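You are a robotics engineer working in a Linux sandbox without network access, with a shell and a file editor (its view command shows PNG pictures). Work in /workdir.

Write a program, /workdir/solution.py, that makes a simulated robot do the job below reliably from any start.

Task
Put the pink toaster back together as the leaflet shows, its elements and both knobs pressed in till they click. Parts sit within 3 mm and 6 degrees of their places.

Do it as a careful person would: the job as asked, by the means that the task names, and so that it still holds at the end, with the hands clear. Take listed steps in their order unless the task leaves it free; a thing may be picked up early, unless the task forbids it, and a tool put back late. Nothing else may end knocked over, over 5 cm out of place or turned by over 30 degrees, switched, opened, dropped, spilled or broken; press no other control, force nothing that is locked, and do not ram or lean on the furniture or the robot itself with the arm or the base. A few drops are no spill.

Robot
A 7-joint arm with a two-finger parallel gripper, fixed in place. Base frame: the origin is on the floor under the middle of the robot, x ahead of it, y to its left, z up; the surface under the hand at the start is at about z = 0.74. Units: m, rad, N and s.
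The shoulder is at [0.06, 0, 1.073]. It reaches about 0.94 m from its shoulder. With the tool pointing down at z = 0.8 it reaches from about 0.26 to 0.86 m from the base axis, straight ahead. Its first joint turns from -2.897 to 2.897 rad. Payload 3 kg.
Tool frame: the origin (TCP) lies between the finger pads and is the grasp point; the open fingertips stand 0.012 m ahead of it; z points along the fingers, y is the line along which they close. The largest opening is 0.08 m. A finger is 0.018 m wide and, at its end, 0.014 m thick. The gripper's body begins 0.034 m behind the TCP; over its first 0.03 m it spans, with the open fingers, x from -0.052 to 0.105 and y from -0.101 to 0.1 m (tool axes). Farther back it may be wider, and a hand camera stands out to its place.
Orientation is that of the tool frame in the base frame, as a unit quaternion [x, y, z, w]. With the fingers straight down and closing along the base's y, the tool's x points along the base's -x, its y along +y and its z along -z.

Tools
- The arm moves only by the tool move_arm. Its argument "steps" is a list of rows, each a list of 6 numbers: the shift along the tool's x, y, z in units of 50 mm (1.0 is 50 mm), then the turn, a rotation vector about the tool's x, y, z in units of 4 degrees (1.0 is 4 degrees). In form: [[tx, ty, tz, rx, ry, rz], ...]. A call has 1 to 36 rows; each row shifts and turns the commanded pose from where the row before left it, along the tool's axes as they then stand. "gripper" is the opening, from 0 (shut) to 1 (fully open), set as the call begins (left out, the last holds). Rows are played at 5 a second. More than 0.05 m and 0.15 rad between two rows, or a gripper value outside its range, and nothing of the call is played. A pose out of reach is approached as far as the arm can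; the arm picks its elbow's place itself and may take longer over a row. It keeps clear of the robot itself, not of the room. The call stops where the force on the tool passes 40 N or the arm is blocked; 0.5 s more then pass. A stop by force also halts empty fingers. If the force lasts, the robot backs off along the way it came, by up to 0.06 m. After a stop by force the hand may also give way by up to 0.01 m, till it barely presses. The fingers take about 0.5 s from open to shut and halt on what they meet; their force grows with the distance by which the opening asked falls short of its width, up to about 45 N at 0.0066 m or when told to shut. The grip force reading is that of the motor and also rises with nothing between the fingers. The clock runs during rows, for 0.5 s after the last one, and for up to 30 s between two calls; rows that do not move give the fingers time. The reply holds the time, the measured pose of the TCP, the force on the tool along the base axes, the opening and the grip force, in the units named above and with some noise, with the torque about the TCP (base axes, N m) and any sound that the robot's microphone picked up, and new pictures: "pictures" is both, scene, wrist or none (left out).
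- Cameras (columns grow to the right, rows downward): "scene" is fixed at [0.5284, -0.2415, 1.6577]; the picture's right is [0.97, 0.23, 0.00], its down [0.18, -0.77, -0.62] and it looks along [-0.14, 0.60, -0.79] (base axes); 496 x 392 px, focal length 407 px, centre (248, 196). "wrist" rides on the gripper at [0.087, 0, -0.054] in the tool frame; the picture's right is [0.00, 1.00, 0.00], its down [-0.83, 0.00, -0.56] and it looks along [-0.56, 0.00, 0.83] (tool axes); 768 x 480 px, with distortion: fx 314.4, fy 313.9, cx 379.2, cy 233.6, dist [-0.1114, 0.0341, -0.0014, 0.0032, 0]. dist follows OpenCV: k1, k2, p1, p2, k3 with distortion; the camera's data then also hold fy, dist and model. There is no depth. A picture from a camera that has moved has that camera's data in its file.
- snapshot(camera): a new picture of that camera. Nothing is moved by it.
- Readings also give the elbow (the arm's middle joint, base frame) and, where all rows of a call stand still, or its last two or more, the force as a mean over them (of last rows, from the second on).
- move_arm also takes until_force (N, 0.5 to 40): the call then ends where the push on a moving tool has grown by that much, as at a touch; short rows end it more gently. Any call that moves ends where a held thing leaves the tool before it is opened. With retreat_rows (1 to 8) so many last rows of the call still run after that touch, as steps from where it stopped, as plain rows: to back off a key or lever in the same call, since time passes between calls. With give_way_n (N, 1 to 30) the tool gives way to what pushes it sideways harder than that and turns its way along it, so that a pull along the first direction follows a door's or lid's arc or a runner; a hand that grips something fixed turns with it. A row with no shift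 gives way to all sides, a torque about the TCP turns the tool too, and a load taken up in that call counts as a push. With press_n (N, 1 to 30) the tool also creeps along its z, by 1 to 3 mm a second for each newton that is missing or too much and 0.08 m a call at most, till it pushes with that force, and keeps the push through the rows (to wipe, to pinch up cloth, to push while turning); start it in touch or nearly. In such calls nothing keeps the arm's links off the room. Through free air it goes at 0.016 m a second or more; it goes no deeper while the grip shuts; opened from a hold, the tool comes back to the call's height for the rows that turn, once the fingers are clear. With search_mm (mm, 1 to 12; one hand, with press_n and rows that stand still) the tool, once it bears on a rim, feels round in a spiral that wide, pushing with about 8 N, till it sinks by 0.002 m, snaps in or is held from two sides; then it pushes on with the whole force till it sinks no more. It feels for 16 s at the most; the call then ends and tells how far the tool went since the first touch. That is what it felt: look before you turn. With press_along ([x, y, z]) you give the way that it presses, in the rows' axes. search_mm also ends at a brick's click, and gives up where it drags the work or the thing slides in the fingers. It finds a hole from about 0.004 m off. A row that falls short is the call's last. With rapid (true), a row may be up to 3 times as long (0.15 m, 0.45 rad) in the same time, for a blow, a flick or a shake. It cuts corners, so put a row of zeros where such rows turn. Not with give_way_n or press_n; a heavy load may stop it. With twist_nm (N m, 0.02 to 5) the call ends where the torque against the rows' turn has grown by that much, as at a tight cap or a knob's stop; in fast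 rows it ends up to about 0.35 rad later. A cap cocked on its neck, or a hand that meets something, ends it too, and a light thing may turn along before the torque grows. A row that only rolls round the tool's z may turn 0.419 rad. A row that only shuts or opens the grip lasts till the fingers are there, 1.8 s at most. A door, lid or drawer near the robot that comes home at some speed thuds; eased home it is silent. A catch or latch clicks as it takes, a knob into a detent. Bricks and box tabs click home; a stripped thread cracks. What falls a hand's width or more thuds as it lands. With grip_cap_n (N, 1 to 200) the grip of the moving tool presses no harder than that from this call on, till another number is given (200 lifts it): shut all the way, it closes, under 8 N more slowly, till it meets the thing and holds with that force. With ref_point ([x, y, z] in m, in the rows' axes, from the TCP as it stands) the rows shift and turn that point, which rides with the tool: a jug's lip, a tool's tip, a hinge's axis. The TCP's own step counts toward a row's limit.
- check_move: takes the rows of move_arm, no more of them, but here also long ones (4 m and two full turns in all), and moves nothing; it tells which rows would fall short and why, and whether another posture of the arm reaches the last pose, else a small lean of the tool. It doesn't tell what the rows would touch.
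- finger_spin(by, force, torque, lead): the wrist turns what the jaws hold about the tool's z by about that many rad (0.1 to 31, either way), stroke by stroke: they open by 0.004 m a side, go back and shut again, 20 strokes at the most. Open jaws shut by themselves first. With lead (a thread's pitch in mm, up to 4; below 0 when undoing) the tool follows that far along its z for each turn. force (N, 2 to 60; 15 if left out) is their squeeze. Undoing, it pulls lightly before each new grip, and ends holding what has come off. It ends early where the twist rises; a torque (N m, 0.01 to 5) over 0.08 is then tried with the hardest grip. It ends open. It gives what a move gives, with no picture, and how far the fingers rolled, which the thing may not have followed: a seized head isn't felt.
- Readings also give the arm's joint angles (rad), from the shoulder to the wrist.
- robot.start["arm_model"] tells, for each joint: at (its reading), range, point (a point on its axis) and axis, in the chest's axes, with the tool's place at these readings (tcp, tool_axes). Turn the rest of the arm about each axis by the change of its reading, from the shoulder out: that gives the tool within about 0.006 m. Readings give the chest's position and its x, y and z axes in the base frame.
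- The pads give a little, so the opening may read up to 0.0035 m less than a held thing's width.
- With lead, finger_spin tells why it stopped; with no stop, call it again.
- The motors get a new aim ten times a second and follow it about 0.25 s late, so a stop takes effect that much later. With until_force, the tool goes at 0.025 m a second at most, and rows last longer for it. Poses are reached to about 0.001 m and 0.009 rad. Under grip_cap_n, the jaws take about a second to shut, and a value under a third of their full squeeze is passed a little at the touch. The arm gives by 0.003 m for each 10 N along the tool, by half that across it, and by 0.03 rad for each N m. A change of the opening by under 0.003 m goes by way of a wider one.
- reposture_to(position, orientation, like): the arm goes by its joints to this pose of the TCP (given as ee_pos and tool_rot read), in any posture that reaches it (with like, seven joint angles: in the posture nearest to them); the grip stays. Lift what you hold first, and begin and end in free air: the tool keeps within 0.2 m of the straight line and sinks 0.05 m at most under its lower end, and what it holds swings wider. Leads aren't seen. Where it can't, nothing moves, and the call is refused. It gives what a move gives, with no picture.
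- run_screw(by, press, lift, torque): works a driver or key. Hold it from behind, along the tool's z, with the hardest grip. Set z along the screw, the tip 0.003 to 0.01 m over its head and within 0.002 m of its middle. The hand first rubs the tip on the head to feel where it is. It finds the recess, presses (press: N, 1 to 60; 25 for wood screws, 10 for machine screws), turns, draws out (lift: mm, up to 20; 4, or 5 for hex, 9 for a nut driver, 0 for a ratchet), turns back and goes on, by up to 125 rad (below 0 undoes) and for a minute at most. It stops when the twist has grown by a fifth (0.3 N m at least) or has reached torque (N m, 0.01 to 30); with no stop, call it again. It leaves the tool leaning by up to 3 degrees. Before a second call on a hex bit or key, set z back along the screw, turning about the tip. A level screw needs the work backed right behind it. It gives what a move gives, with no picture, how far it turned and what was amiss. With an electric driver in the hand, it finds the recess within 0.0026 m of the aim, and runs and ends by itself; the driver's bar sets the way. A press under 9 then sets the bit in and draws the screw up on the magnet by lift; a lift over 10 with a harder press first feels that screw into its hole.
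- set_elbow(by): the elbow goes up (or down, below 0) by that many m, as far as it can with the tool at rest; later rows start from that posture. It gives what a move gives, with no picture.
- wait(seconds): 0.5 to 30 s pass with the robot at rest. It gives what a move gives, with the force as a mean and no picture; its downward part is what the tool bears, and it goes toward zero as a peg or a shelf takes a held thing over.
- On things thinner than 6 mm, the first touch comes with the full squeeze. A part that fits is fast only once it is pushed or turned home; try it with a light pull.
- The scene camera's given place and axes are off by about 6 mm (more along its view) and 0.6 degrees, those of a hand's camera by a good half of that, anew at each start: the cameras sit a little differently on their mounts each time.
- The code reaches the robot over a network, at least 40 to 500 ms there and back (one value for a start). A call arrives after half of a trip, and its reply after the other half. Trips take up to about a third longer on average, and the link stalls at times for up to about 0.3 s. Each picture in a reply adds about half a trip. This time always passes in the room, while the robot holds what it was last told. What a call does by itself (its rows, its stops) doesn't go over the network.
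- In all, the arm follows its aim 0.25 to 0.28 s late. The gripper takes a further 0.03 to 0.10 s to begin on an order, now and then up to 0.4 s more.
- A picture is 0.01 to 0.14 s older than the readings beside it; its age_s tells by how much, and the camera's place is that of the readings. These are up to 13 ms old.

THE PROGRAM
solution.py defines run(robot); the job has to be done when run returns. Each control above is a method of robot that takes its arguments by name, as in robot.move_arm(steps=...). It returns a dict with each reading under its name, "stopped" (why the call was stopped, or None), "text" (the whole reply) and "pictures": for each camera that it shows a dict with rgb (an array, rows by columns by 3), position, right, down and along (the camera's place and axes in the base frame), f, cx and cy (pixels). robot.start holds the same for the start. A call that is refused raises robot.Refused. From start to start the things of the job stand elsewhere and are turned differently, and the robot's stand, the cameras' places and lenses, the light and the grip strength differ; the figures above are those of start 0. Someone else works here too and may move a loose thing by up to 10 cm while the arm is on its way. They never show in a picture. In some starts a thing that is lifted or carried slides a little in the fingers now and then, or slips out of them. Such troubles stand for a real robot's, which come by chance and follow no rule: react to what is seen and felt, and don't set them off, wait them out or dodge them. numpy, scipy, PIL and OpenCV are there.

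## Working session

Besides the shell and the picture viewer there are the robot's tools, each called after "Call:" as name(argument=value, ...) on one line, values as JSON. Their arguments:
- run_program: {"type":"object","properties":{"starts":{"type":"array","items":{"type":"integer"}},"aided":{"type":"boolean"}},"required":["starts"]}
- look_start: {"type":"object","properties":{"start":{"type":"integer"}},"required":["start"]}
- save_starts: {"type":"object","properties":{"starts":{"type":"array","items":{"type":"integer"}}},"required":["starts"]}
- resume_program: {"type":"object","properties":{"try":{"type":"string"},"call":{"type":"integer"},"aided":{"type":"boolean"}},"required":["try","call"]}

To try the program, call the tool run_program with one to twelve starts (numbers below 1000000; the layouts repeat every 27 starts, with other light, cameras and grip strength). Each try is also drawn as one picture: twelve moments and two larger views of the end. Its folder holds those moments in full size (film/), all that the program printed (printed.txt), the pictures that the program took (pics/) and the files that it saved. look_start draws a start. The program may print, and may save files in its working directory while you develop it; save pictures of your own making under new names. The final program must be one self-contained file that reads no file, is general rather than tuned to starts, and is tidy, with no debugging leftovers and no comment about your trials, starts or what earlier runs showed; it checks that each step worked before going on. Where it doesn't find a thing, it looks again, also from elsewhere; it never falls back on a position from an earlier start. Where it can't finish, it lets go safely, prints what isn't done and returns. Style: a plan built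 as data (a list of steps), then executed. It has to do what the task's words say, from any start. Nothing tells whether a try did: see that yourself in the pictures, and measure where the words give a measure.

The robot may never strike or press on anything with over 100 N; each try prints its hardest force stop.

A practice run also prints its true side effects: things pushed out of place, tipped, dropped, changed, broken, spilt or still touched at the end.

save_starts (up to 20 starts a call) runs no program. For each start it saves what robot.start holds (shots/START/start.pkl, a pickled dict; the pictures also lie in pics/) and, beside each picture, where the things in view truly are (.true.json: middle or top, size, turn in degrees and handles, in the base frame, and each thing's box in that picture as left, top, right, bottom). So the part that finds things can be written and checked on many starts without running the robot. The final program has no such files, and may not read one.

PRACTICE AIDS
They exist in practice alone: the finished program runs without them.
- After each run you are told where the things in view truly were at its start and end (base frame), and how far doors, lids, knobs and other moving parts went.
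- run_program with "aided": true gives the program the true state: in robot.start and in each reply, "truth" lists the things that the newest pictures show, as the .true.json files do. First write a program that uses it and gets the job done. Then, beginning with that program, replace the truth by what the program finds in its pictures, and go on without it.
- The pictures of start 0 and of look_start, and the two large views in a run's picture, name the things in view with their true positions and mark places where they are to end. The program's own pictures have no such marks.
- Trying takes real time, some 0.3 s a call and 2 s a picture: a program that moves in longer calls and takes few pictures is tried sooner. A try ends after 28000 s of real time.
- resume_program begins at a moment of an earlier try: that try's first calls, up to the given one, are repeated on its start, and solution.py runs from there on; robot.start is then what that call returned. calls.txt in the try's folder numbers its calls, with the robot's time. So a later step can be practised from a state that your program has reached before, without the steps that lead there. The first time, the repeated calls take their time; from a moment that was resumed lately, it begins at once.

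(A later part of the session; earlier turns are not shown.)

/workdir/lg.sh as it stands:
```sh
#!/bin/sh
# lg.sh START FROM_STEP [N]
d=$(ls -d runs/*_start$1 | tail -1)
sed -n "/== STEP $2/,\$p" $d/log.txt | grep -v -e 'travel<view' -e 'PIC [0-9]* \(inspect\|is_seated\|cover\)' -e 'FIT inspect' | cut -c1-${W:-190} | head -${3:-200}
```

```bash
cd /workdir; ./lg.sh 29 'front element' | grep -v settle; for s in 32 41 49; do echo; grep SURVEY runs/015_start$s/log.txt | head -1 | cut -c1-300; ./lg.sh $s 'back spring' | grep -v -e settle -e 'PIC' -e '^short' -e creep -e grip -e let_go| cut -c1-150; done
```

```text
== STEP front element cpu 130 wall 556
INSPECT True element [274 -12 50] y90 t7 true+[0.1 0.3 -0.3] y90 t8
PLAN element seat 1 g0 [268 -12 95] h90 l0 -> [12 -42 125] h180 l0
335 t553 travel<take [267.4 -10.7 139.1] h90 l0 e[-0.5 1.4 -0.6] F[0 0 0] w16.2
336 PIC 77 take
FIT take 0.44 element [274 -53 50] y90 t7 true+[-0. 40.8 -1.2] y90 t8 d [0.2 -40.2 0.9]
340 t559 creep<take [267.5 -12. 94.6] h90 l0 e[-0.1 0. 0.4] F[0 0 0] w16.2
341 t560 grip<take [267.8 -12. 94.6] h90 l0 F[1 0 0] w2.3
342 t562 take<insert [268.3 -12.7 115.2] h90 l0 e[0.6 -0.7 0.8] F[1 0 0] w2.3
343 t567 travel<insert [10.7 -40.9 216.6] h180 l0 e[-0.8 1.1 -0.4] F[0 0 0] w2.3
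344 PIC 78 insert HELD element [11 -41 171] y180 t0 true+[-0. -0.2 -0. ] y-180 t0
347 t573 creep<advance [11.8 -41.4 135.7] h180 l-0 e[-0.1 0.6 -1.5] F[1 0 0] w2.3
350 t577 creep<advance [11. -42.2 127.7] h180 l-0 e[-0.1 0.1 -0.6] F[0 0 -1] w2.3
351 t579 creep<advance [11.7 -41.6 125.8] h180 l0 e[0.7 0.7 2.4] F[1 0 -1] w2.3 stopped in row 4: TOUCH ['snap']
352 t580 creep<advance [11.6 -41.6 125.7] h180 l0 e[0.6 0.7 2.3] F[5 2 4] w2.3
353 t582 creep<advance [10.8 -42.3 126.2] h180 l-0 e[-0.2 -0.1 13.6] F[1 0 2] w2.3 stopped in row 10: TOUCH ['pop']
354 t585 creep<advance [11. -42.7 125.6] h180 l-0 e[-0. -0.5 13. ] F[1 1 2] w2.3 stopped in row 10: TOUCH
355 t586 let_go<insert [11.5 -41.9 125.5] h180 l0 e[0.5 0.8 -0.1] F[3 2 0] w2.3 ['snap']
356 t588 grip<let_go [11.5 -41.8 125.5] h180 l0 F[0 0 0] w11.2
357 t590 insert<work_toward [9.9 -42.7 165.4] h180 l-0 e[-1.2 -0.3 -0.2] F[0 0 0] w11.2
FIT is_seated 0.52 element [12 -39 79] y1 t3 true+[-0.2 -2.6 1.1] y-180 t0 d [-1.2 4.6 -0.4]
== STEP shell cpu 133 wall 609
INSPECT True shell [-311 5 65] y-0 t1 true+[-0.3 1. -0.1] y0 t0
PLAN shell seat 1 g5 [-302 6 127] h180 l19 -> [34 0 157] h180 l20
372 t608 travel<take [-301.9 6. 172.9] h180 l20 e[-0.2 0.1 0.5] F[0 0 0] w26.1
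373 PIC 83 take
FIT take 0.60 shell [-311 6 66] y-0 t1 true+[0.1 0.4 -0.4] y0 t0 d [-0.6 2. 0.2]
375 t612 creep<take [-301.7 5.8 127.6] h180 l20 e[0. -0.1 0. ] F[0 1 -1] w26.1
376 t614 grip<take [-301.4 6.2 127.6] h180 l19 F[1 1 0] w15.8
377 t615 take<insert [-302.1 5.8 147.9] h180 l19 e[-0.5 -0.2 0.3] F[0 -1 -4] w15.8
378 t619 travel<insert [33.4 -0.1 274. ] h180 l20 e[-0.4 -0.1 1.8] F[0 0 -4] w15.8
379 PIC 84 insert HELD shell [23 0 212] y0 t0 true+[0.1 -0.6 -0.5] y0 t0
385 t629 creep<advance [32.5 0.9 203. ] h180 l20 e[-0.6 -0.5 35.4] F[0 -1 -3] w15.8 stopped in row 17: TOUCH
386 t631 creep<advance [33.6 1.7 167.1] h180 l21 e[0.5 0.3 -0.5] F[0 0 -3] w15.8
389 t635 creep<advance [34. -1.2 161.1] h180 l21 e[0.1 -0.4 0.5] F[-1 0 -4] w15.8
390 t636 creep<advance [33.6 -0.2 157.4] h180 l20 e[-0.3 0.6 2.8] F[-1 0 1] w15.8
391 t637 let_go<insert [33.6 -0.4 157.4] h180 l20 e[0. -0.2 0. ] F[-1 -1 0] w15.8
392 t639 grip<let_go [33.6 -0.4 157.4] h180 l20 F[0 0 0] w24.0
393 t641 insert<work_toward [34.4 -0.3 196.1] h180 l20 e[0.8 0. -1.3] F[0 0 0] w24.0
FIT is_seated 0.61 shell [25 -2 95] y0 t1 true+[0.2 0.8 0.1] y0 t0 d [1.5 -3. 0.1]
== STEP crumb tray cpu 136 wall 653
INSPECT True tray [-332 -132 9] y90 t0 true+[-0.9 0.2 1.7] y90 t0
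PLAN tray seat 1 None
PLAN tray seat 1 ['knob'] None
PLAN tray seat 1 ['dial'] None
PLAN tray park 31 g1 [-274 -132 16] h180 l-0 -> [-360 -198 17] h90 l0
408 t670 travel<take [-274.9 -132.4 61.9] h180 l-0 e[-0.9 0. 1. ] F[0 0 0] w49.7
409 PIC 89 take
FIT take 0.52 tray [-332 -132 8] y90 t1 true+[-0.8 0. 2.1] y90 t0 d [0.1 0.1 0.4]
411 t674 creep<take [-274.1 -131.8 16.6] h180 l-0 e[-0. 0.5 0.5] F[0 1 1] w49.7
412 t675 grip<take [-274.1 -131.9 16.6] h180 l-0 F[0 0 0] w35.5
413 t677 take<set_down [-273.8 -131.6 36.5] h180 l-0 e[0.3 0.5 0.1] F[1 0 -2] w35.5
414 t682 travel<set_down [-361.1 -198.2 42.4] h90 l0 e[-1.1 -0. -0.4] F[0 0 -1] w35.5
415 t683 creep<set_down [-359.5 -197.7 24.1] h90 l0 e[0.8 0.5 0.5] F[0 0 0] w35.5
416 t685 creep<set_down [-359.9 -197.6 16.7] h90 l0 e[0.2 0.4 2.9] F[0 0 3] w35.5
417 t686 let_go<set_down [-359.9 -197.6 17.3] h90 l0 e[0. 0. 0.6] F[0 -1 -1] w35.5
418 t688 grip<let_go [-359.9 -197.6 17.4] h90 l0 F[0 0 0] w43.7
419 t689 set_down<park [-359.4 -197.9 56.9] h90 l0 e[0.5 -0.3 -0.1] F[1 0 -1] w43.7
INSPECT True tray [-360 -140 9] y-0 t1 true+[-0.3 1.5 1.2] y0 t0
PLAN tray seat 1 None
PLAN tray seat 1 ['knob'] None
PLAN tray seat 1 ['dial'] None
PLAN tray park 29 g1 [-360 -198 16] h90 l0 -> [-360 -198 17] h90 l0
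428 t711 travel<take [-360.1 -198. 60.3] h90 l0 e[-0.1 -0.2 -0.8] F[0 0 0] w49.7
429 PIC 92 take
FIT take 0.50 tray [-360 -139 9] y-0 t0 true+[-0.2 1.4 1.2] y0 t0 d [0.1 0. 0.3]
431 t715 creep<take [-360. -198.1 16.1] h90 l0 e[0. -0.3 0.2] F[0 -1 1] w49.7
432 t716 grip<take [-360. -198.2 16.1] h90 l0 F[0 0 0] w35.5
433 t718 take<set_down [-359.7 -198.5 36.4] h90 l0 e[0.3 -0.5 0.4] F[0 0 -1] w35.5
434 t719 travel<set_down [-359.8 -198.7 42.1] h90 l-0 e[0.2 -0. 0. ] F[0 0 -1] w35.5
435 t721 creep<set_down [-360.2 -198.7 23.4] h90 l-0 e[-0.2 -0. 0.3] F[0 0 0] w35.5
436 t723 creep<set_down [-361.1 -198.1 16.2] h90 l0 e[-1.1 0.6 3. ] F[0 0 3] w35.5
437 t724 let_go<set_down [-361.5 -197.4 16.5] h90 l0 e[-0.4 0.7 0.3] F[0 1 -1] w35.5
438 t726 grip<let_go [-361.5 -197.4 16.7] h90 l0 F[0 0 0] w43.5
439 t727 set_down<park [-361. -197.9 56. ] h90 l0 e[0.3 -0.2 -0.4] F[0 0 0] w43.5
INSPECT True tray [-361 -139 9] y-0 t0 true+[0.2 0.8 1.1] y0 t0
PLAN tray seat 1 None
PLAN tray seat 1 ['knob'] None
PLAN tray seat 1 ['dial'] None
PLAN tray park 29 g1 [-361 -197 16] h90 l0 -> [-360 -198 17] h90 l0
448 t750 travel<take [-362.4 -197.2 61.2] h90 l0 e[-1. -0.1 0.1] F[0 0 0] w49.5
449 PIC 95 take
FIT take 0.52 tray [-362 -139 9] y-0 t0 true+[0.5 0.7 1.2] y0 t0 d [-0.4 0. 0.2]
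451 t754 creep<take [-361.4 -197. 16.7] h90 l0 e[-0.1 0.1 0.4] F[0 0 1] w49.5
452 t755 grip<take [-361. -196.8 16.5] h90 l0 F[0 0 0] w35.5
453 t757 take<set_down [-361.1 -197.3 36.3] h90 l0 e[0.1 -0.3 -0.1] F[1 0 0] w35.5
454 t758 travel<set_down [-359.8 -197.6 42.2] h90 l-0 e[0.2 0.3 -0.2] F[0 0 -1] w35.5
455 t760 creep<set_down [-359.5 -197.9 23.9] h90 l-0 e[0.5 -0.1 0.5] F[0 0 0] w35.5
456 t762 creep<set_down [-359.9 -197.5 16.7] h90 l0 e[-0.1 0.4 3.2] F[-1 1 0] w35.5 stopped in row 7: TOUCH
457 t764 creep<set_down [-360.1 -197.6 16.5] h90 l0 e[-0.3 0.3 3. ] F[1 0 5] w35.5
458 t764 let_go<set_down [-360.3 -197.7 17. ] h90 l-0 e[-0.2 -0.1 0.5] F[1 0 2] w35.5
459 t766 grip<let_go [-359.7 -198.2 16.1] h90 l-0 F[0 0 0] w43.6
460 t767 set_down<park [-360.2 -197.9 56.1] h90 l-0 e[-0.2 -0.1 -0.4] F[0 -1 0] w43.6
INSPECT True tray [-361 -140 9] y0 t0 true+[0.5 1.6 1.5] y0 t0
PLAN tray seat 1 None
PLAN tray seat 1 ['knob'] None
PLAN tray seat 1 ['dial'] None
PLAN tray park 29 g1 [-360 -198 16] h90 l0 -> [-360 -198 17] h90 l0
469 t789 travel<take [-360.1 -197.3 60.4] h90 l0 e[0.1 0.6 -0.1] F[0 0 0] w49.4
470 PIC 98 take
FIT take 0.50 tray [-361 -139 9] y0 t0 true+[0.8 1.4 1.3] y0 t0 d [-0.3 0.1 0.6]
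472 t793 creep<take [-360.5 -197.5 14.9] h91 l0 e[-0.1 0.4 -0.7] F[0 0 0] w49.4
473 t794 grip<take [-360.4 -197.5 15. ] h90 l0 F[0 0 0] w35.4
474 t796 take<set_down [-360.4 -197.2 35.3] h91 l0 e[0. 0.5 0. ] F[0 0 0] w35.4
475 t798 travel<set_down [-359.5 -198.1 41.4] h90 l-0 e[0.5 -0.3 -0.1] F[0 0 -1] w35.4
476 t799 creep<set_down [-360.4 -197.7 22.8] h90 l-0 e[-0.5 0.2 0.3] F[0 -1 0] w35.4
477 t801 creep<set_down [-360.2 -197.5 15.2] h90 l0 e[-0.2 0.3 2.6] F[3 0 4] w35.4
478 t802 let_go<set_down [-360. -197.4 15.3] h90 l0 e[0.2 0.1 0.1] F[0 -1 1] w35.4
479 t804 grip<let_go [-360. -197.4 15.3] h90 l0 F[0 0 0] w43.8
480 t805 set_down<park [-359.8 -198.3 55.5] h90 l0 e[0.3 -0.9 0.2] F[0 0 0] w43.8
INSPECT True tray [-359 -140 9] y-0 t0 true+[0.2 1.6 1.2] y0 t0
PLAN tray seat 1 None
PLAN tray seat 1 ['knob'] None
PLAN tray seat 1 ['dial'] None
PLAN tray park 29 g1 [-360 -198 16] h90 l0 -> [-360 -198 17] h90 l0
489 t824 travel<take [-360.7 -197.2 60.8] h90 l0 e[-0.8 0.7 -0. ] F[0 0 0] w49.5
490 PIC 101 take
FIT take 0.50 tray [-359 -139 9] y-1 t0 true+[0.3 1.4 1.3] y0 t0 d [-0. 0.1 0.3]
493 t829 creep<take [-360. -197.6 15.5] h90 l0 e[-0.2 0.3 -0.1] F[0 0 0] w49.5
494 t830 grip<take [-359.9 -197.6 15.7] h90 l0 F[0 0 0] w35.3
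495 t832 take<set_down [-359.4 -197. 36.5] h90 l0 e[0.5 0.7 0.9] F[1 -1 -1] w35.3
496 t834 travel<set_down [-360.3 -198. 42. ] h90 l-0 e[-0.3 -0. 0.1] F[0 0 -1] w35.3
497 t836 creep<set_down [-360.7 -198.1 23. ] h90 l-0 e[-0.6 -0.1 0.1] F[0 0 -1] w35.3
498 t838 creep<set_down [-360.2 -197.6 15.5] h90 l0 e[0.1 0.4 2.6] F[0 2 5] w35.3
499 t839 let_go<set_down [-360. -197.6 15.6] h90 l0 e[0.2 0. 0.1] F[0 0 0] w35.3
500 t840 grip<let_go [-360. -197.6 15.6] h90 l0 F[0 0 0] w43.6
501 t842 set_down<park [-359.7 -196.9 55.4] h90 l0 e[0.4 0.7 -0.2] F[0 1 -1] w43.6
INSPECT True tray [-360 -140 9] y-0 t1 true+[-0.1 0.8 1. ] y0 t0
PLAN tray seat 1 None
PLAN tray seat 1 ['knob'] None
PLAN tray seat 1 ['dial'] None
PLAN tray park 29 g1 [-360 -198 16] h90 l0 -> [-360 -198 17] h90 l0
510 t860 travel<take [-360.2 -197.9 61.6] h90 l0 e[-0.1 0.1 0.3] F[0 0 0] w49.9
511 PIC 104 take
FIT take 0.53 tray [-360 -139 9] y0 t0 true+[0.2 0.4 1.3] y0 t0 d [-0. 0.3 -0.1]
513 t863 creep<take [-359.8 -197.2 16.7] h90 l0 e[0.3 0.8 0.3] F[0 0 0] w49.9
514 t865 grip<take [-359.9 -197.2 16.8] h90 l0 F[0 0 0] w35.7
515 t866 take<set_down [-359.7 -198.7 36.4] h90 l0 e[0.3 -1.1 -0.2] F[1 1 -1] w35.7
516 t868 travel<set_down [-359.8 -197.1 41.9] h90 l0 e[0.2 0.3 -0.6] F[0 0 -1] w35.7
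517 t870 creep<set_down [-359.3 -197. 23.4] h90 l0 e[0.7 0.3 0.1] F[0 0 -1] w35.7
518 t872 creep<set_down [-360.6 -196.7 17.5] h90 l0 e[-0.8 0.5 4.2] F[1 -1 1] w35.7 stopped in row 7: TOUCH
519 t873 creep<set_down [-360.2 -197.1 17.3] h90 l0 e[-0.4 0.1 4. ] F[1 -1 1] w35.7 stopped in row 3: TOUCH
520 t874 let_go<set_down [-360.2 -197.1 17.3] h90 l0 e[0. 0. 0.] F[0 0 2] w35.7
521 t876 grip<let_go [-359.7 -197.2 16.9] h90 l0 F[0 0 0] w43.6
522 t877 set_down<park [-359.6 -197.1 57.3] h90 l0 e[0.4 0. 0.1] F[0 0 1] w43.6
INSPECT True tray [-360 -139 9] y0 t0 true+[-0.4 0.8 1.6] y0 t0
PLAN tray seat 1 None
PLAN tray seat 1 ['knob'] None
PLAN tray seat 1 ['dial'] None
PLAN tray park 29 g1 [-359 -197 16] h90 l0 -> [-360 -198 17] h90 l0
531 t893 travel<take [-359.1 -197.4 59.8] h90 l0 e[0.2 -0.3 -0.8] F[0 0 -1] w49.6
532 PIC 107 take
FIT take 0.51 tray [-360 -139 9] y0 t0 true+[0.1 0.9 1.3] y0 t0 d [-0.4 -0.2 0.6]
534 t897 creep<take [-359.9 -197.3 15.5] h90 l0 e[-0.5 -0.2 -0.3] F[0 -1 0] w49.6
535 t898 grip<take [-359.8 -197.2 15.7] h90 l0 F[0 0 0] w35.7
536 t900 take<set_down [-359.4 -197.1 35.9] h90 l0 e[0.2 0.1 0.2] F[0 0 0] w35.7
537 t902 travel<set_down [-359.3 -198.4 41.8] h90 l0 e[0.7 -0. -0.3] F[0 0 -1] w35.7
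538 t903 creep<set_down [-360. -198.2 23.3] h90 l0 e[-0.2 0.2 0.3] F[0 0 -1] w35.7
539 t906 creep<set_down [-359.5 -198.3 15.9] h90 l0 e[0.4 0. 2.8] F[0 -1 1] w35.7 stopped in row 7: TOUCH
540 t907 creep<set_down [-359.7 -197.8 15.9] h90 l0 e[0.2 0.5 2.8] F[1 -1 1] w35.7 stopped in row 2: TOUCH
541 t908 let_go<set_down [-359.3 -198.3 16.2] h90 l-0 e[0.4 -0.5 0.3] F[0 0 0] w35.7
542 t910 grip<let_go [-359.5 -198.2 15.3] h90 l-0 F[0 0 0] w43.8
543 t911 set_down<park [-359.5 -198.2 55. ] h90 l-0 e[0.1 -0.2 -0.8] F[0 0 0] w43.8
INSPECT True tray [-359 -140 9] y-0 t0 true+[0.1 1. 1. ] y0 t0
PLAN tray seat 1 g0 [-359 -199 18] h90 l24 -> [23 -96 26] h90 l24
552 t927 travel<take [-359.2 -198.8 62.3] h90 l24 e[0.1 0.4 -0.2] F[0 0 0] w49.6
553 PIC 110 take
FIT take 0.55 tray [-359 -140 9] y0 t0 true+[0.2 1.4 1.1] y0 t0 d [0.1 -0.5 0.1]
555 t931 creep<take [-359.6 -198.9 26.8] h90 l24 e[-0.1 0.2 9.3] F[0 -1 1] w49.6 stopped in row 6: TOUCH
556 t932 creep<take [-359.7 -198.9 26.8] h90 l24 e[-0.2 0.2 9.3] F[0 0 1] w49.6 stopped in row 3: TOUCH
!! crumb tray: the fingers met something beside the tray
113, in runcall return func(*args, **kw) File "solution.py", line 1324, in run while to_do and fitter.complete(to_do[0]): ~~~~~~~~~~~~~~~^^^^^^^^^^ File "solution.py", line 1366, in w out=ol
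END cpu 184 wall 946

SURVEY element [234 -12 49] | element [277 -12 49] | element [191 -12 49] | guard [344 -12 38] | guard [414 -12 39] | carriage [316 -152 21] | tray [-333 -132 8] | knob [-63 -190 10] | dial [-173 -160 9] | spring [15 -195 15] | shell [-311 6 65] | spring [-142 91 3]
== STEP back spring cpu 145 wall 403
INSPECT True spring [-142 91 3] y-0 t0 true+[-0.5 -0.2 0.4] y86 t0
PLAN spring seat 1 None
PLAN spring seat 1 ['shell'] g1 [-142 90 16] h90 l15 -> [102 20 92] h110 l15
INSPECT True shell [-311 6 65] y-0 t1 true+[-0.5 0. 0.3] y0 t0
PLAN shell park 0 None
!! back spring: there is no way to take the shell
113, in runcall return func(*args, **kw) File "solution.py", line 1324, in run while to_do and fitter.complete(to_do[0]): ~~~~~~~~~~~~~~~^^^^^^^^^^ Fi
END cpu 174 wall 448

SURVEY shell [-311 6 66] | element [234 -12 50] | element [277 -12 50] | element [191 -12 49] | guard [414 -12 38] | guard [506 -21 26] | carriage [316 -152 21] | tray [-333 -132 9] | knob [38 -191 10] | dial [-227 -206 10] | spring [-197 -156 15] | spring [432 98 -5]
== STEP back spring cpu 95 wall 272
INSPECT True spring [-198 -156 15] y-0 t0 true+[0.7 -0.9 0.5] y-149 t0
PLAN spring seat 1 g0 [-198 -156 28] h160 l0 -> [102 21 92] h140 l0
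118 t297 travel<take [-197.8 -156.8 72.5] h160 l0 e[-0.2 -0.6 -0.8] F[0 0 0] w32.2
FIT take 0.53 spring [-198 -156 15] y-0 t0 true+[0.8 -1.1 0.6] y-149 t0 d [-0.1 0.1 -0.1]
123 t305 take<insert [-198.6 -156.6 47.8] h160 l0 e[-0.8 -0.2 -0.5] F[0 0 1] w14.6
124 t309 travel<insert [102.1 21.4 160.8] h140 l0 e[0.7 0.2 -0.3] F[0 0 0] w14.6
137 t330 insert<work_toward [101. 20.3 129.3] h140 l0 e[-0.4 -0.3 -0.5] F[0 1 0] w22.6
FIT is_seated 0.54 spring [101 20 53] y0 t0 true+[0.8 0.1 0.7] y-169 t0 d [-0. -0.7 0.1]
== STEP front spring cpu 102 wall 325
INSPECT False spring [432 98 -5] y-22 t90 true+[-329.8 -77.8 58.3] y-169 t0
INSPECT False spring [413 98 -5] y180 t90 true+[-310.7 -77.8 58.4] y-169 t0
INSPECT False spring [432 98 -5] y0 t90 true+[-329.7 -77.7 58.4] y-169 t0
INSPECT False spring [402 98 -5] y180 t90 true+[-299.9 -77.8 58.3] y-169 t0
INSPECT False spring [429 98 -5] y179 t90 true+[-327.2 -77.7 58.4] y-169 t0
INSPECT False spring [400 98 -5] y-7 t90 true+[-297.9 -77.7 58.4] y-169 t0
INSPECT True spring [383 119 3] y0 t0 true+[-281.1 -98.3 50.8] y-169 t0
SURVEY shell [-311 6 66] | element [234 -12 50] | element [277 -12 50] | element [191 -12 49] | guard [414 -12 38] | guard [506 -21 26] | carriage [31
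!! front spring: the spring is not where it was
113, in runcall return func(*args, **kw) File "solution.py", line 1324, in run while to_do and fitter.complete(to_do[0]): ~~~~~~~~~~~~~~~^^^^^^^^^^ Fi
END cpu 115 wall 400

SURVEY shell [-314 120 61] | element [234 -12 49] | element [191 -12 49] | element [277 -12 49] | guard [343 -12 38] | guard [512 -105 2] | carriage [316 -152 21] | tray [-335 -132 8] | knob [-113 -194 10] | dial [-184 -162 9] | spring [-226 -162 15] | spring [431 30 7]
== STEP back spring cpu 83 wall 208
INSPECT True spring [-226 -162 15] y0 t0 true+[-0.1 0.2 0.2] y0 t0
PLAN spring seat 1 g0 [-226 -162 28] h190 l-0 -> [102 21 92] h140 l0
84 t180 travel<take [-225.4 -161.8 73.5] h190 l-0 e[0.8 -0.1 0.6] F[0 0 0] w31.7
FIT take 0.61 spring [-226 -162 15] y0 t0 true+[0.1 0.3 0.3] y0 t0 d [-0.3 -0.1 -0.1]
93 t192 take<insert [-226.8 -160.9 48.6] h190 l0 e[-0.7 0.5 0.7] F[0 -1 1] w14.4
94 t195 travel<insert [102.2 20.9 162.6] h140 l-0 e[0.7 -0.1 1.6] F[0 0 0] w14.4
104 t209 insert<work_toward [101.1 21.1 130.7] h140 l-0 e[-0.6 -0.4 -0.2] F[-1 0 0] w22.6
FIT is_seated 0.48 spring [102 22 53] y0 t0 true+[0.1 -0.8 0.2] y-50 t0 d [0.2 1.3 -0.1]
== STEP front spring cpu 89 wall 257
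INSPECT False spring [431 30 7] y-90 t90 true+[-329.4 -8.2 45.7] y-50 t0
INSPECT False spring [431 -33 7] y-91 t90 true+[-329.6 55. 45.7] y-50 t0
INSPECT True spring [435 -62 8] y96 t90 true+[-333.4 83.6 45.5] y-50 t0
SURVEY shell [-314 120 61] | element [234 -12 49] | element [191 -12 49] | element [277 -12 49] | guard [343 -12 38] | guard [512 -105 2] | carriage [
!! front spring: the spring is not where it was
113, in runcall return func(*args, **kw) File "solution.py", line 1324, in run while to_do and fitter.complete(to_do[0]): ~~~~~~~~~~~~~~~^^^^^^^^^^ Fi
END cpu 97 wall 291
```

```bash
cd /workdir; ls; wc -l p/*.py d/spy.py; cat p/a_geo.py p/b_shapes.py
```

```text
build.sh
cal2.npy
cal2.pkl
d
dv.py
ed.py
fitdim.py
geo.py
lg.sh
m1.py
m2.py
o1.txt
o2.txt
p
pics
runs
shots
solution.py
src
start0
t1.py
t10.py
t11.py
t12.py
t2.py
t3.py
t4.py
t5.py
t6.py
t7.py
t8.py
t9.py
tab.py
v
vw.py
   70 p/a_geo.py
  213 p/b_shapes.py
  229 p/c_eyes.py
  126 p/d_arm.py
  102 p/e_parts.py
   68 p/f_bench.py
   87 p/g_guide.py
  141 p/h_scout.py
   99 p/i_planner.py
  164 p/j_fitter.py
   29 p/k_run.py
   71 d/spy.py
 1399 total
"""Puts the pink toaster together in the order of its leaflet.

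Lengths are in mm and angles in degrees. Once the toaster's base is found, all
poses are 4 x 4 matrices in its frame: x toward the lever, y toward the back,
z up from the board that it stands on.
"""
import copy
import itertools
from dataclasses import dataclass
from functools import lru_cache

import cv2
import numpy as np
from numpy.linalg import inv, norm
from scipy import fft
from scipy.spatial.transform import Rotation


# ---------------------------------------------------------------- geometry

def shift(x=0.0, y=0.0, z=0.0):
    pose = np.eye(4)
    pose[:3, 3] = x, y, z
    return pose


def turn(axis, degrees):
    pose = np.eye(4)
    pose[:3, :3] = Rotation.from_euler(axis, degrees, degrees=True).as_matrix()
    return pose


def twist(six):
    """The pose for a shift and a rotation vector in radians."""
    pose = shift(*six[:3])
    pose[:3, :3] = Rotation.from_rotvec(six[3:]).as_matrix()
    return pose


def untwist(pose):
    return np.r_[pose[:3, 3], Rotation.from_matrix(pose[:3, :3]).as_rotvec()]


def apply(pose, points):
    return np.asarray(points, float) @ pose[:3, :3].T + pose[:3, 3]


def unit(vectors):
    return vectors / (norm(vectors, axis=-1, keepdims=True) + 1e-9)


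def angle(a, b):
    return np.degrees(np.arccos(np.clip(unit(np.asarray(a, float)) @ unit(np.asarray(b, float)), -1, 1)))


def wrap(degrees):
    return (degrees + 180) % 360 - 180


def yaw_of(pose):
    return np.degrees(np.arctan2(pose[1, 0], pose[0, 0]))


def spins(count):
    return [turn('z', 360 * i / count) for i in range(count)]


def hand_at(point, heading, lean=0.0):
    """A tool pose. The camera faces the heading; a lean tips the fingers that way."""
    return shift(*point) @ turn('z', heading) @ turn('y', 180 - lean)


# ------------------------------------------------------------------ shapes
# A solid is a row (x0, x1, y0, y1, z0, z1, radius of its upright edges).
# An edge sample is a row (point, direction, radius, polarity). With a radius it lies on the
# outline of a rod; polarity 1 says that the left side is the brighter, seen from above.

def box(x0, x1, y0, y1, z0, z1, radius=0.0):
    return x0, x1, y0, y1, z0, z1, radius


def post(x, y, radius, z0, z1):
    return box(x - radius, x + radius, y - radius, y + radius, z0, z1, radius)


def line(a, b, polarity=0, radius=0.0, spacing=4.0):
    a, b = np.array(a, float), np.array(b, float)
    count = max(1, round(norm(b - a) / spacing))
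    return [(*(a + (b - a) * (i + .5) / count), *unit(b - a), radius, polarity) for i in range(count)]


def rod(a, b, radius, spacing=4.0):
    return line(a, b, 0, radius, spacing) + line(b, a, 0, radius, spacing)


def loop(x0, x1, y0, y1, z, polarity=0, radius=0.0, spacing=4.0):
    """A level rectangle with rounded corners; polarity 1 is bright inside."""
    samples = []
    centres = [(x1 - radius, y0 + radius), (x1 - radius, y1 - radius),
               (x0 + radius, y1 - radius), (x0 + radius, y0 + radius)]
    pieces = round(radius * np.pi / 2 / spacing)
    for k, (x, y) in enumerate(centres):
        for i in range(pieces):
            a = np.pi / 2 * (k - 1 + (i + .5) / pieces)
            samples.append((x + radius * np.cos(a), y + radius * np.sin(a), z, -np.sin(a), np.cos(a), 0, 0, polarity))
        out = radius * np.array([np.cos(np.pi / 2 * k), np.sin(np.pi / 2 * k)])
        a, b = centres[k] + out, centres[(k + 1) % 4] + out
        if norm(b - a) > 1:
            samples += line((*a, z), (*b, z), polarity, spacing=min(spacing, norm(b - a) / 2))
    return samples


def ring(x, y, z, radius, polarity=0):
    return loop(x - radius, x + radius, y - radius, y + radius, z, polarity, radius, min(2.5, radius / 2))


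def box_edges(x0, x1, y0, y1, z0, z1, radius=0.0):
    corners = list(itertools.product((x0, x1), (y0, y1), (z0, z1)))
    pairs = [(a, b) for a, b in itertools.combinations(corners, 2) if np.count_nonzero(np.subtract(a, b)) == 1]
    return [sample for a, b in pairs if norm(np.subtract(a, b)) > 5 for sample in line(a, b)]


def corners_of(solid):
    """The corners of a solid, with its rounded edges as chamfers."""
    x0, x1, y0, y1, z0, z1, radius = solid
    cut = .6 * radius
    return np.array([*itertools.product((x0, x1), (y0 + cut, y1 - cut), (z0, z1)),
                     *itertools.product((x0 + cut, x1 - cut), (y0, y1), (z0, z1))])


class Shape:
    """Solids for clearance and hiding, sharp edges for fitting, rough ones for searching.

    The edges of a plain shape only show where they are its outline.
    """

    def __init__(self, name, solids, edges=(), rough=(), plain=False):
        self.name, self.plain = name, plain
        self.solids = np.array(solids, float)
        self.edges = np.array(edges, float).reshape(-1, 8)
        self.all_edges = np.array([*edges, *rough], float).reshape(-1, 8)
        self.low, self.high = self.solids[:, 0:6:2].min(0), self.solids[:, 1:6:2].max(0)
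        self.middle, self.size = (self.low + self.high) / 2, self.high - self.low

    def distance(self, points):
        """From each point to the nearest solid; below zero inside."""
        bounds, radius = self.solids[:, :6].T[..., None], self.solids[:, 6:]
        x, y, z = (np.maximum(bounds[2 * i] - points[:, i], points[:, i] - bounds[2 * i + 1]) for i in range(3))
        x, y = x + radius, y + radius
        side = np.hypot(np.maximum(x, 0), np.maximum(y, 0)) + np.minimum(np.maximum(x, y), 0) - radius
        return (np.hypot(np.maximum(side, 0), np.maximum(z, 0)) + np.minimum(np.maximum(side, z), 0)).min(0)

    @lru_cache(maxsize=None)
    def hull(self):
        return Shape(self.name, [box(*np.c_[self.low, self.high].ravel(), self.solids[0, 6])])

    @lru_cache(maxsize=None)
    def skin(self, spacing):
        """Points all over the surface."""
        points = []
        for solid in self.solids:
            low, high, radius = solid[0:6:2], solid[1:6:2], solid[6]
            axes = [np.linspace(a, b, int(np.ceil((b - a) / spacing)) + 1) for a, b in zip(low, high)]
            grid = np.array(list(itertools.product(*axes)))
            core = grid[:, :2].clip(low[:2] + radius, high[:2] - radius)
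            grid[:, :2] = core + unit(grid[:, :2] - core) * norm(grid[:, :2] - core, axis=1)[:, None].clip(0, radius)
            points.append(grid[self.distance(grid) > -.5])
        return np.vstack(points)

    def backs(self, points, eye):
        """Which of the points the eye sees against the shape itself."""
        beyond = points[:, None] + unit(points - eye)[:, None] * np.arange(0, 30, 2)[:, None]
        return (self.distance(beyond.reshape(-1, 3)).reshape(len(points), -1) < 0).any(1)

    def hides(self, points, eye):
        """Which of the points a solid hides from the eye."""
        inset = .3 + .3 * self.solids[:, 6:] * (1, 1, 0)
        ray, enter, leave = eye - points + 1e-6, 0, 1
        for i in range(3):
            a, b = ((self.solids[:, 2 * i + k] + sign * inset[:, i])[:, None] for k, sign in ((0, 1), (1, -1)))
            a, b = (a - points[:, i]) / ray[:, i], (b - points[:, i]) / ray[:, i]
            enter, leave = np.maximum(enter, np.minimum(a, b)), np.minimum(leave, np.maximum(a, b))
        return (enter < leave).any(0)


BOARD_HEIGHT = 752.0
TABLE_Z, BASE_Z, PLATE_Z = -12.0, 30.0, 38.0
ROD_X, ROD_Y, ROD_TOP = 101.5, 21.0, 116.0
SHAFT = (-110.6, -21.8)

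BASE = Shape(
    'base',
    [box(-138, 138, -67.5, 67.5, 0, BASE_Z, 24), box(-76.5, 123.5, -53, 53, BASE_Z, PLATE_Z, 18),
     box(-32, 79, -81, -65, 0, 7), post(*SHAFT, 3, BASE_Z, 41),
     *(post(ROD_X, y, 3, PLATE_Z, ROD_TOP) for y in (-ROD_Y, ROD_Y))],
    [*(s for y in (-33, -9, 9, 33) for s in loop(-47, 78.3, y - 1.95, y + 1.95, PLATE_Z, -1)),
     *(s for y in (-42, 0, 42) for s in loop(-13.5, 37, y - 1.85, y + 1.85, PLATE_Z, -1)),
     *(s for y in (-ROD_Y, ROD_Y) for s in rod((ROD_X, y, 42), (ROD_X, y, 112), 3))],
    loop(-137.5, 137.5, -67, 67, 28, -1, 24) + loop(-76, 123, -52.5, 52.5, 37, 1, 18))

SPRING = Shape('spring', [post(0, 0, 7.5, 0, 30)],
               ring(0, 0, 1, 7.4) + ring(0, 0, 29, 7.4) + rod((0, 0, 1), (0, 0, 29), 7.2, 2.5))

KNOB = Shape('knob', [post(0, 0, 13, 0, 17), post(0, 0, 10.5, 17, 20)],
             ring(0, 0, 0, 13) + ring(0, 0, 0, 3.5) + ring(0, 0, 17, 13) + ring(0, 0, 20, 10.3)
             + rod((0, 0, 0), (0, 0, 17), 13, 2.5))

DIAL = Shape('dial', [post(0, 0, 16.6, 0, 15), post(0, 0, 14.2, 15, 18)],
             ring(0, 0, 0, 16.6) + ring(0, 0, 15, 16.6) + ring(0, 0, 18, 14.2) + rod((0, 0, 0), (0, 0, 15), 16.6, 2.5),
             plain=True)

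CARRIAGE = Shape(
    'carriage',
    [box(-10, 10, -31, 31, 0, 20), box(10, 62, -4.5, 4.5, 8, 14), post(55, 0, 3, 14, 26),
     box(-138, -10, -27, -15, 1.5, 4.7), box(-138, -10, 15, 27, 1.5, 4.7)],
    [*box_edges(-10, 10, -31, 31, 0, 20), *box_edges(10, 62, -4.5, 4.5, 8, 14),
     *ring(0, -ROD_Y, 20, 3.75, -1), *ring(0, ROD_Y, 20, 3.75, -1),
     *(s for y in (-ROD_Y, ROD_Y) for x in np.arange(-136, -12, 12.)
       for s in loop(x - 2, x + 2, y - 6, y + 6, 4.75, spacing=8))])

GUARD_FRAME = [box(-61.7, 61.7, -13.25, -10.75, 67.5, 76), box(-61.7, 61.7, 10.75, 13.25, 67.5, 76),
               box(-61.7, -59.2, -10.75, 10.75, 67.5, 76), box(59.2, 61.7, -10.75, 10.75, 67.5, 76),
               box(-61, 61, -13.2, -10.8, 0, 10.5), box(-61, 61, 10.8, 13.2, 0, 10.5)]
GUARD_WIRES = list(itertools.product(np.linspace(-60.3, 60.3, 9), (-12, 12)))
GUARD = Shape(
    'guard', GUARD_FRAME + [post(x, y, .8, 10.5, 67.5) for x, y in GUARD_WIRES],
    [*(s for solid in GUARD_FRAME for s in box_edges(*solid)),
     *(s for x, y in GUARD_WIRES for s in rod((x, y, 14), (x, y, 65), .8, 10))])

ELEMENT = Shape(
    'element', [box(-70, 70, -1.5, 1.5, 15.5, 99), box(-24, 24, -1.5, 1.5, 0, 15.5)],
    [*loop(-70, 70, -1.5, 1.5, 99, 1), *(s for x in (-70, 70) for y in (-1.5, 1.5) for s in line((x, y, 16), (x, y, 99))),
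     *(s for y in (-1.5, 1.5) for s in line((-70, y, 15.5), (70, y, 15.5), spacing=8))])

SHELL = Shape(
    'shell', [box(-105, 105, -57.5, 57.5, 0, 118, 25), box(-98, 98, -50, 50, 118, 130, 20)],
    [*loop(-76.05, 60.25, -34, -8, 130), *loop(-76.05, 60.25, 8, 34, 130), *loop(-89.7, 89.7, -42, 42, 130, 0, 15)],
    loop(-105, 105, -57.5, 57.5, 0, 0, 25))

TRAY = Shape(
    'tray', [box(-50.5, 50.5, 0, 110, 0, 6.5), box(-50.5, -48, 0, 105, 0, 13), box(48, 50.5, 0, 105, 0, 13),
             box(-48, 48, 107.5, 110, 0, 13), box(-54, 54, -2.5, 0, 0, 19.5), box(-18, 18, -19.5, -2.5, 3, 19.5)],
    [*(s for x in (-50.5, -48, 48, 50.5) for s in line((x, 0, 13), (x, 105, 13))),
     *(s for y in (107.5, 110) for s in line((-48, y, 13), (48, y, 13))),
     *loop(-48, 48, 0, 107.5, 6.5), *box_edges(-54, 54, -2.5, 0, 0, 19.5), *loop(-18, 18, -19.5, -2.5, 19, 1, 3)])

BOARD = Shape('board', [box(-432, 450, -208, 80, TABLE_Z, 0)])
TABLE = Shape('table', [box(-580, 607, -219, 290, -60, TABLE_Z)])
FIXTURES = Shape('fixtures', [
    box(320, 436, -86, 62, 0, 5), box(176, 292, -46, 22, 0, 12), box(248, 262, -186, -118, 0, 9),
    box(343, 364, -186, -118, 0, 8), post(-227, -162, 4, 0, 16), post(-227, -102, 4, 0, 16), box(-45, 125, 66, 82, 0, 18)])
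ROOM = Shape('room', [
    box(612, 1200, -310, 290, -750, 175), box(-1200, 1200, 295, 400, -750, 1200),
    *(box(108, 531, 93 + 20 * i, 290, TABLE_Z, 23 + 33 * i) for i in range(8))])
LANE = Shape('lane', [box(-42, 89, -345, -68, 0, 40)])

PALM = Shape('palm', [
    box(-18, 18, -102, 102, -50, -34), box(-24, 24, -102, 102, -70, -50), box(-32, 32, -102, 102, -126, -70),
    box(-52, -24, -20, 20, -85, -45), box(70, 97, -14, 14, -75, -48), box(80, 107, -14, 14, -90, -62),
    box(32, 90, -14, 14, -126, -75), post(0, 0, 46, -150, -100), post(0, 0, 60, -280, -150)])


@lru_cache(maxsize=None)
def fingers(opening):
    half = opening / 2
    one = [box(-9, 9, half, half + 14.5, -9, 12.4), box(-9.5, 9.5, half + 3, half + 21, -19, -9),
           box(-11, 11, half + 3, half + 27, -40, -19)]
    return Shape('fingers', one + [box(x0, x1, -y1, -y0, z0, z1) for x0, x1, y0, y1, z0, z1, _ in one])


def hand_skin(opening, spacing=5):
    return np.vstack([fingers(round(opening)).skin(spacing), PALM.skin(2 * spacing)])


def gaps(points, things, most=30.0):
    """How near each point comes to each thing, which is a shape with its pose."""
    table = np.full((len(things), len(points)), most)
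    for row, (shape, pose) in zip(table, things):
        local = apply(inv(pose), points)
        near = np.logical_and.reduce([abs(local[:, i] - shape.middle[i]) < shape.size[i] / 2 + most for i in range(3)])
        if near.any():
            row[near] = np.minimum(shape.distance(local[near]), most)
    return table
```

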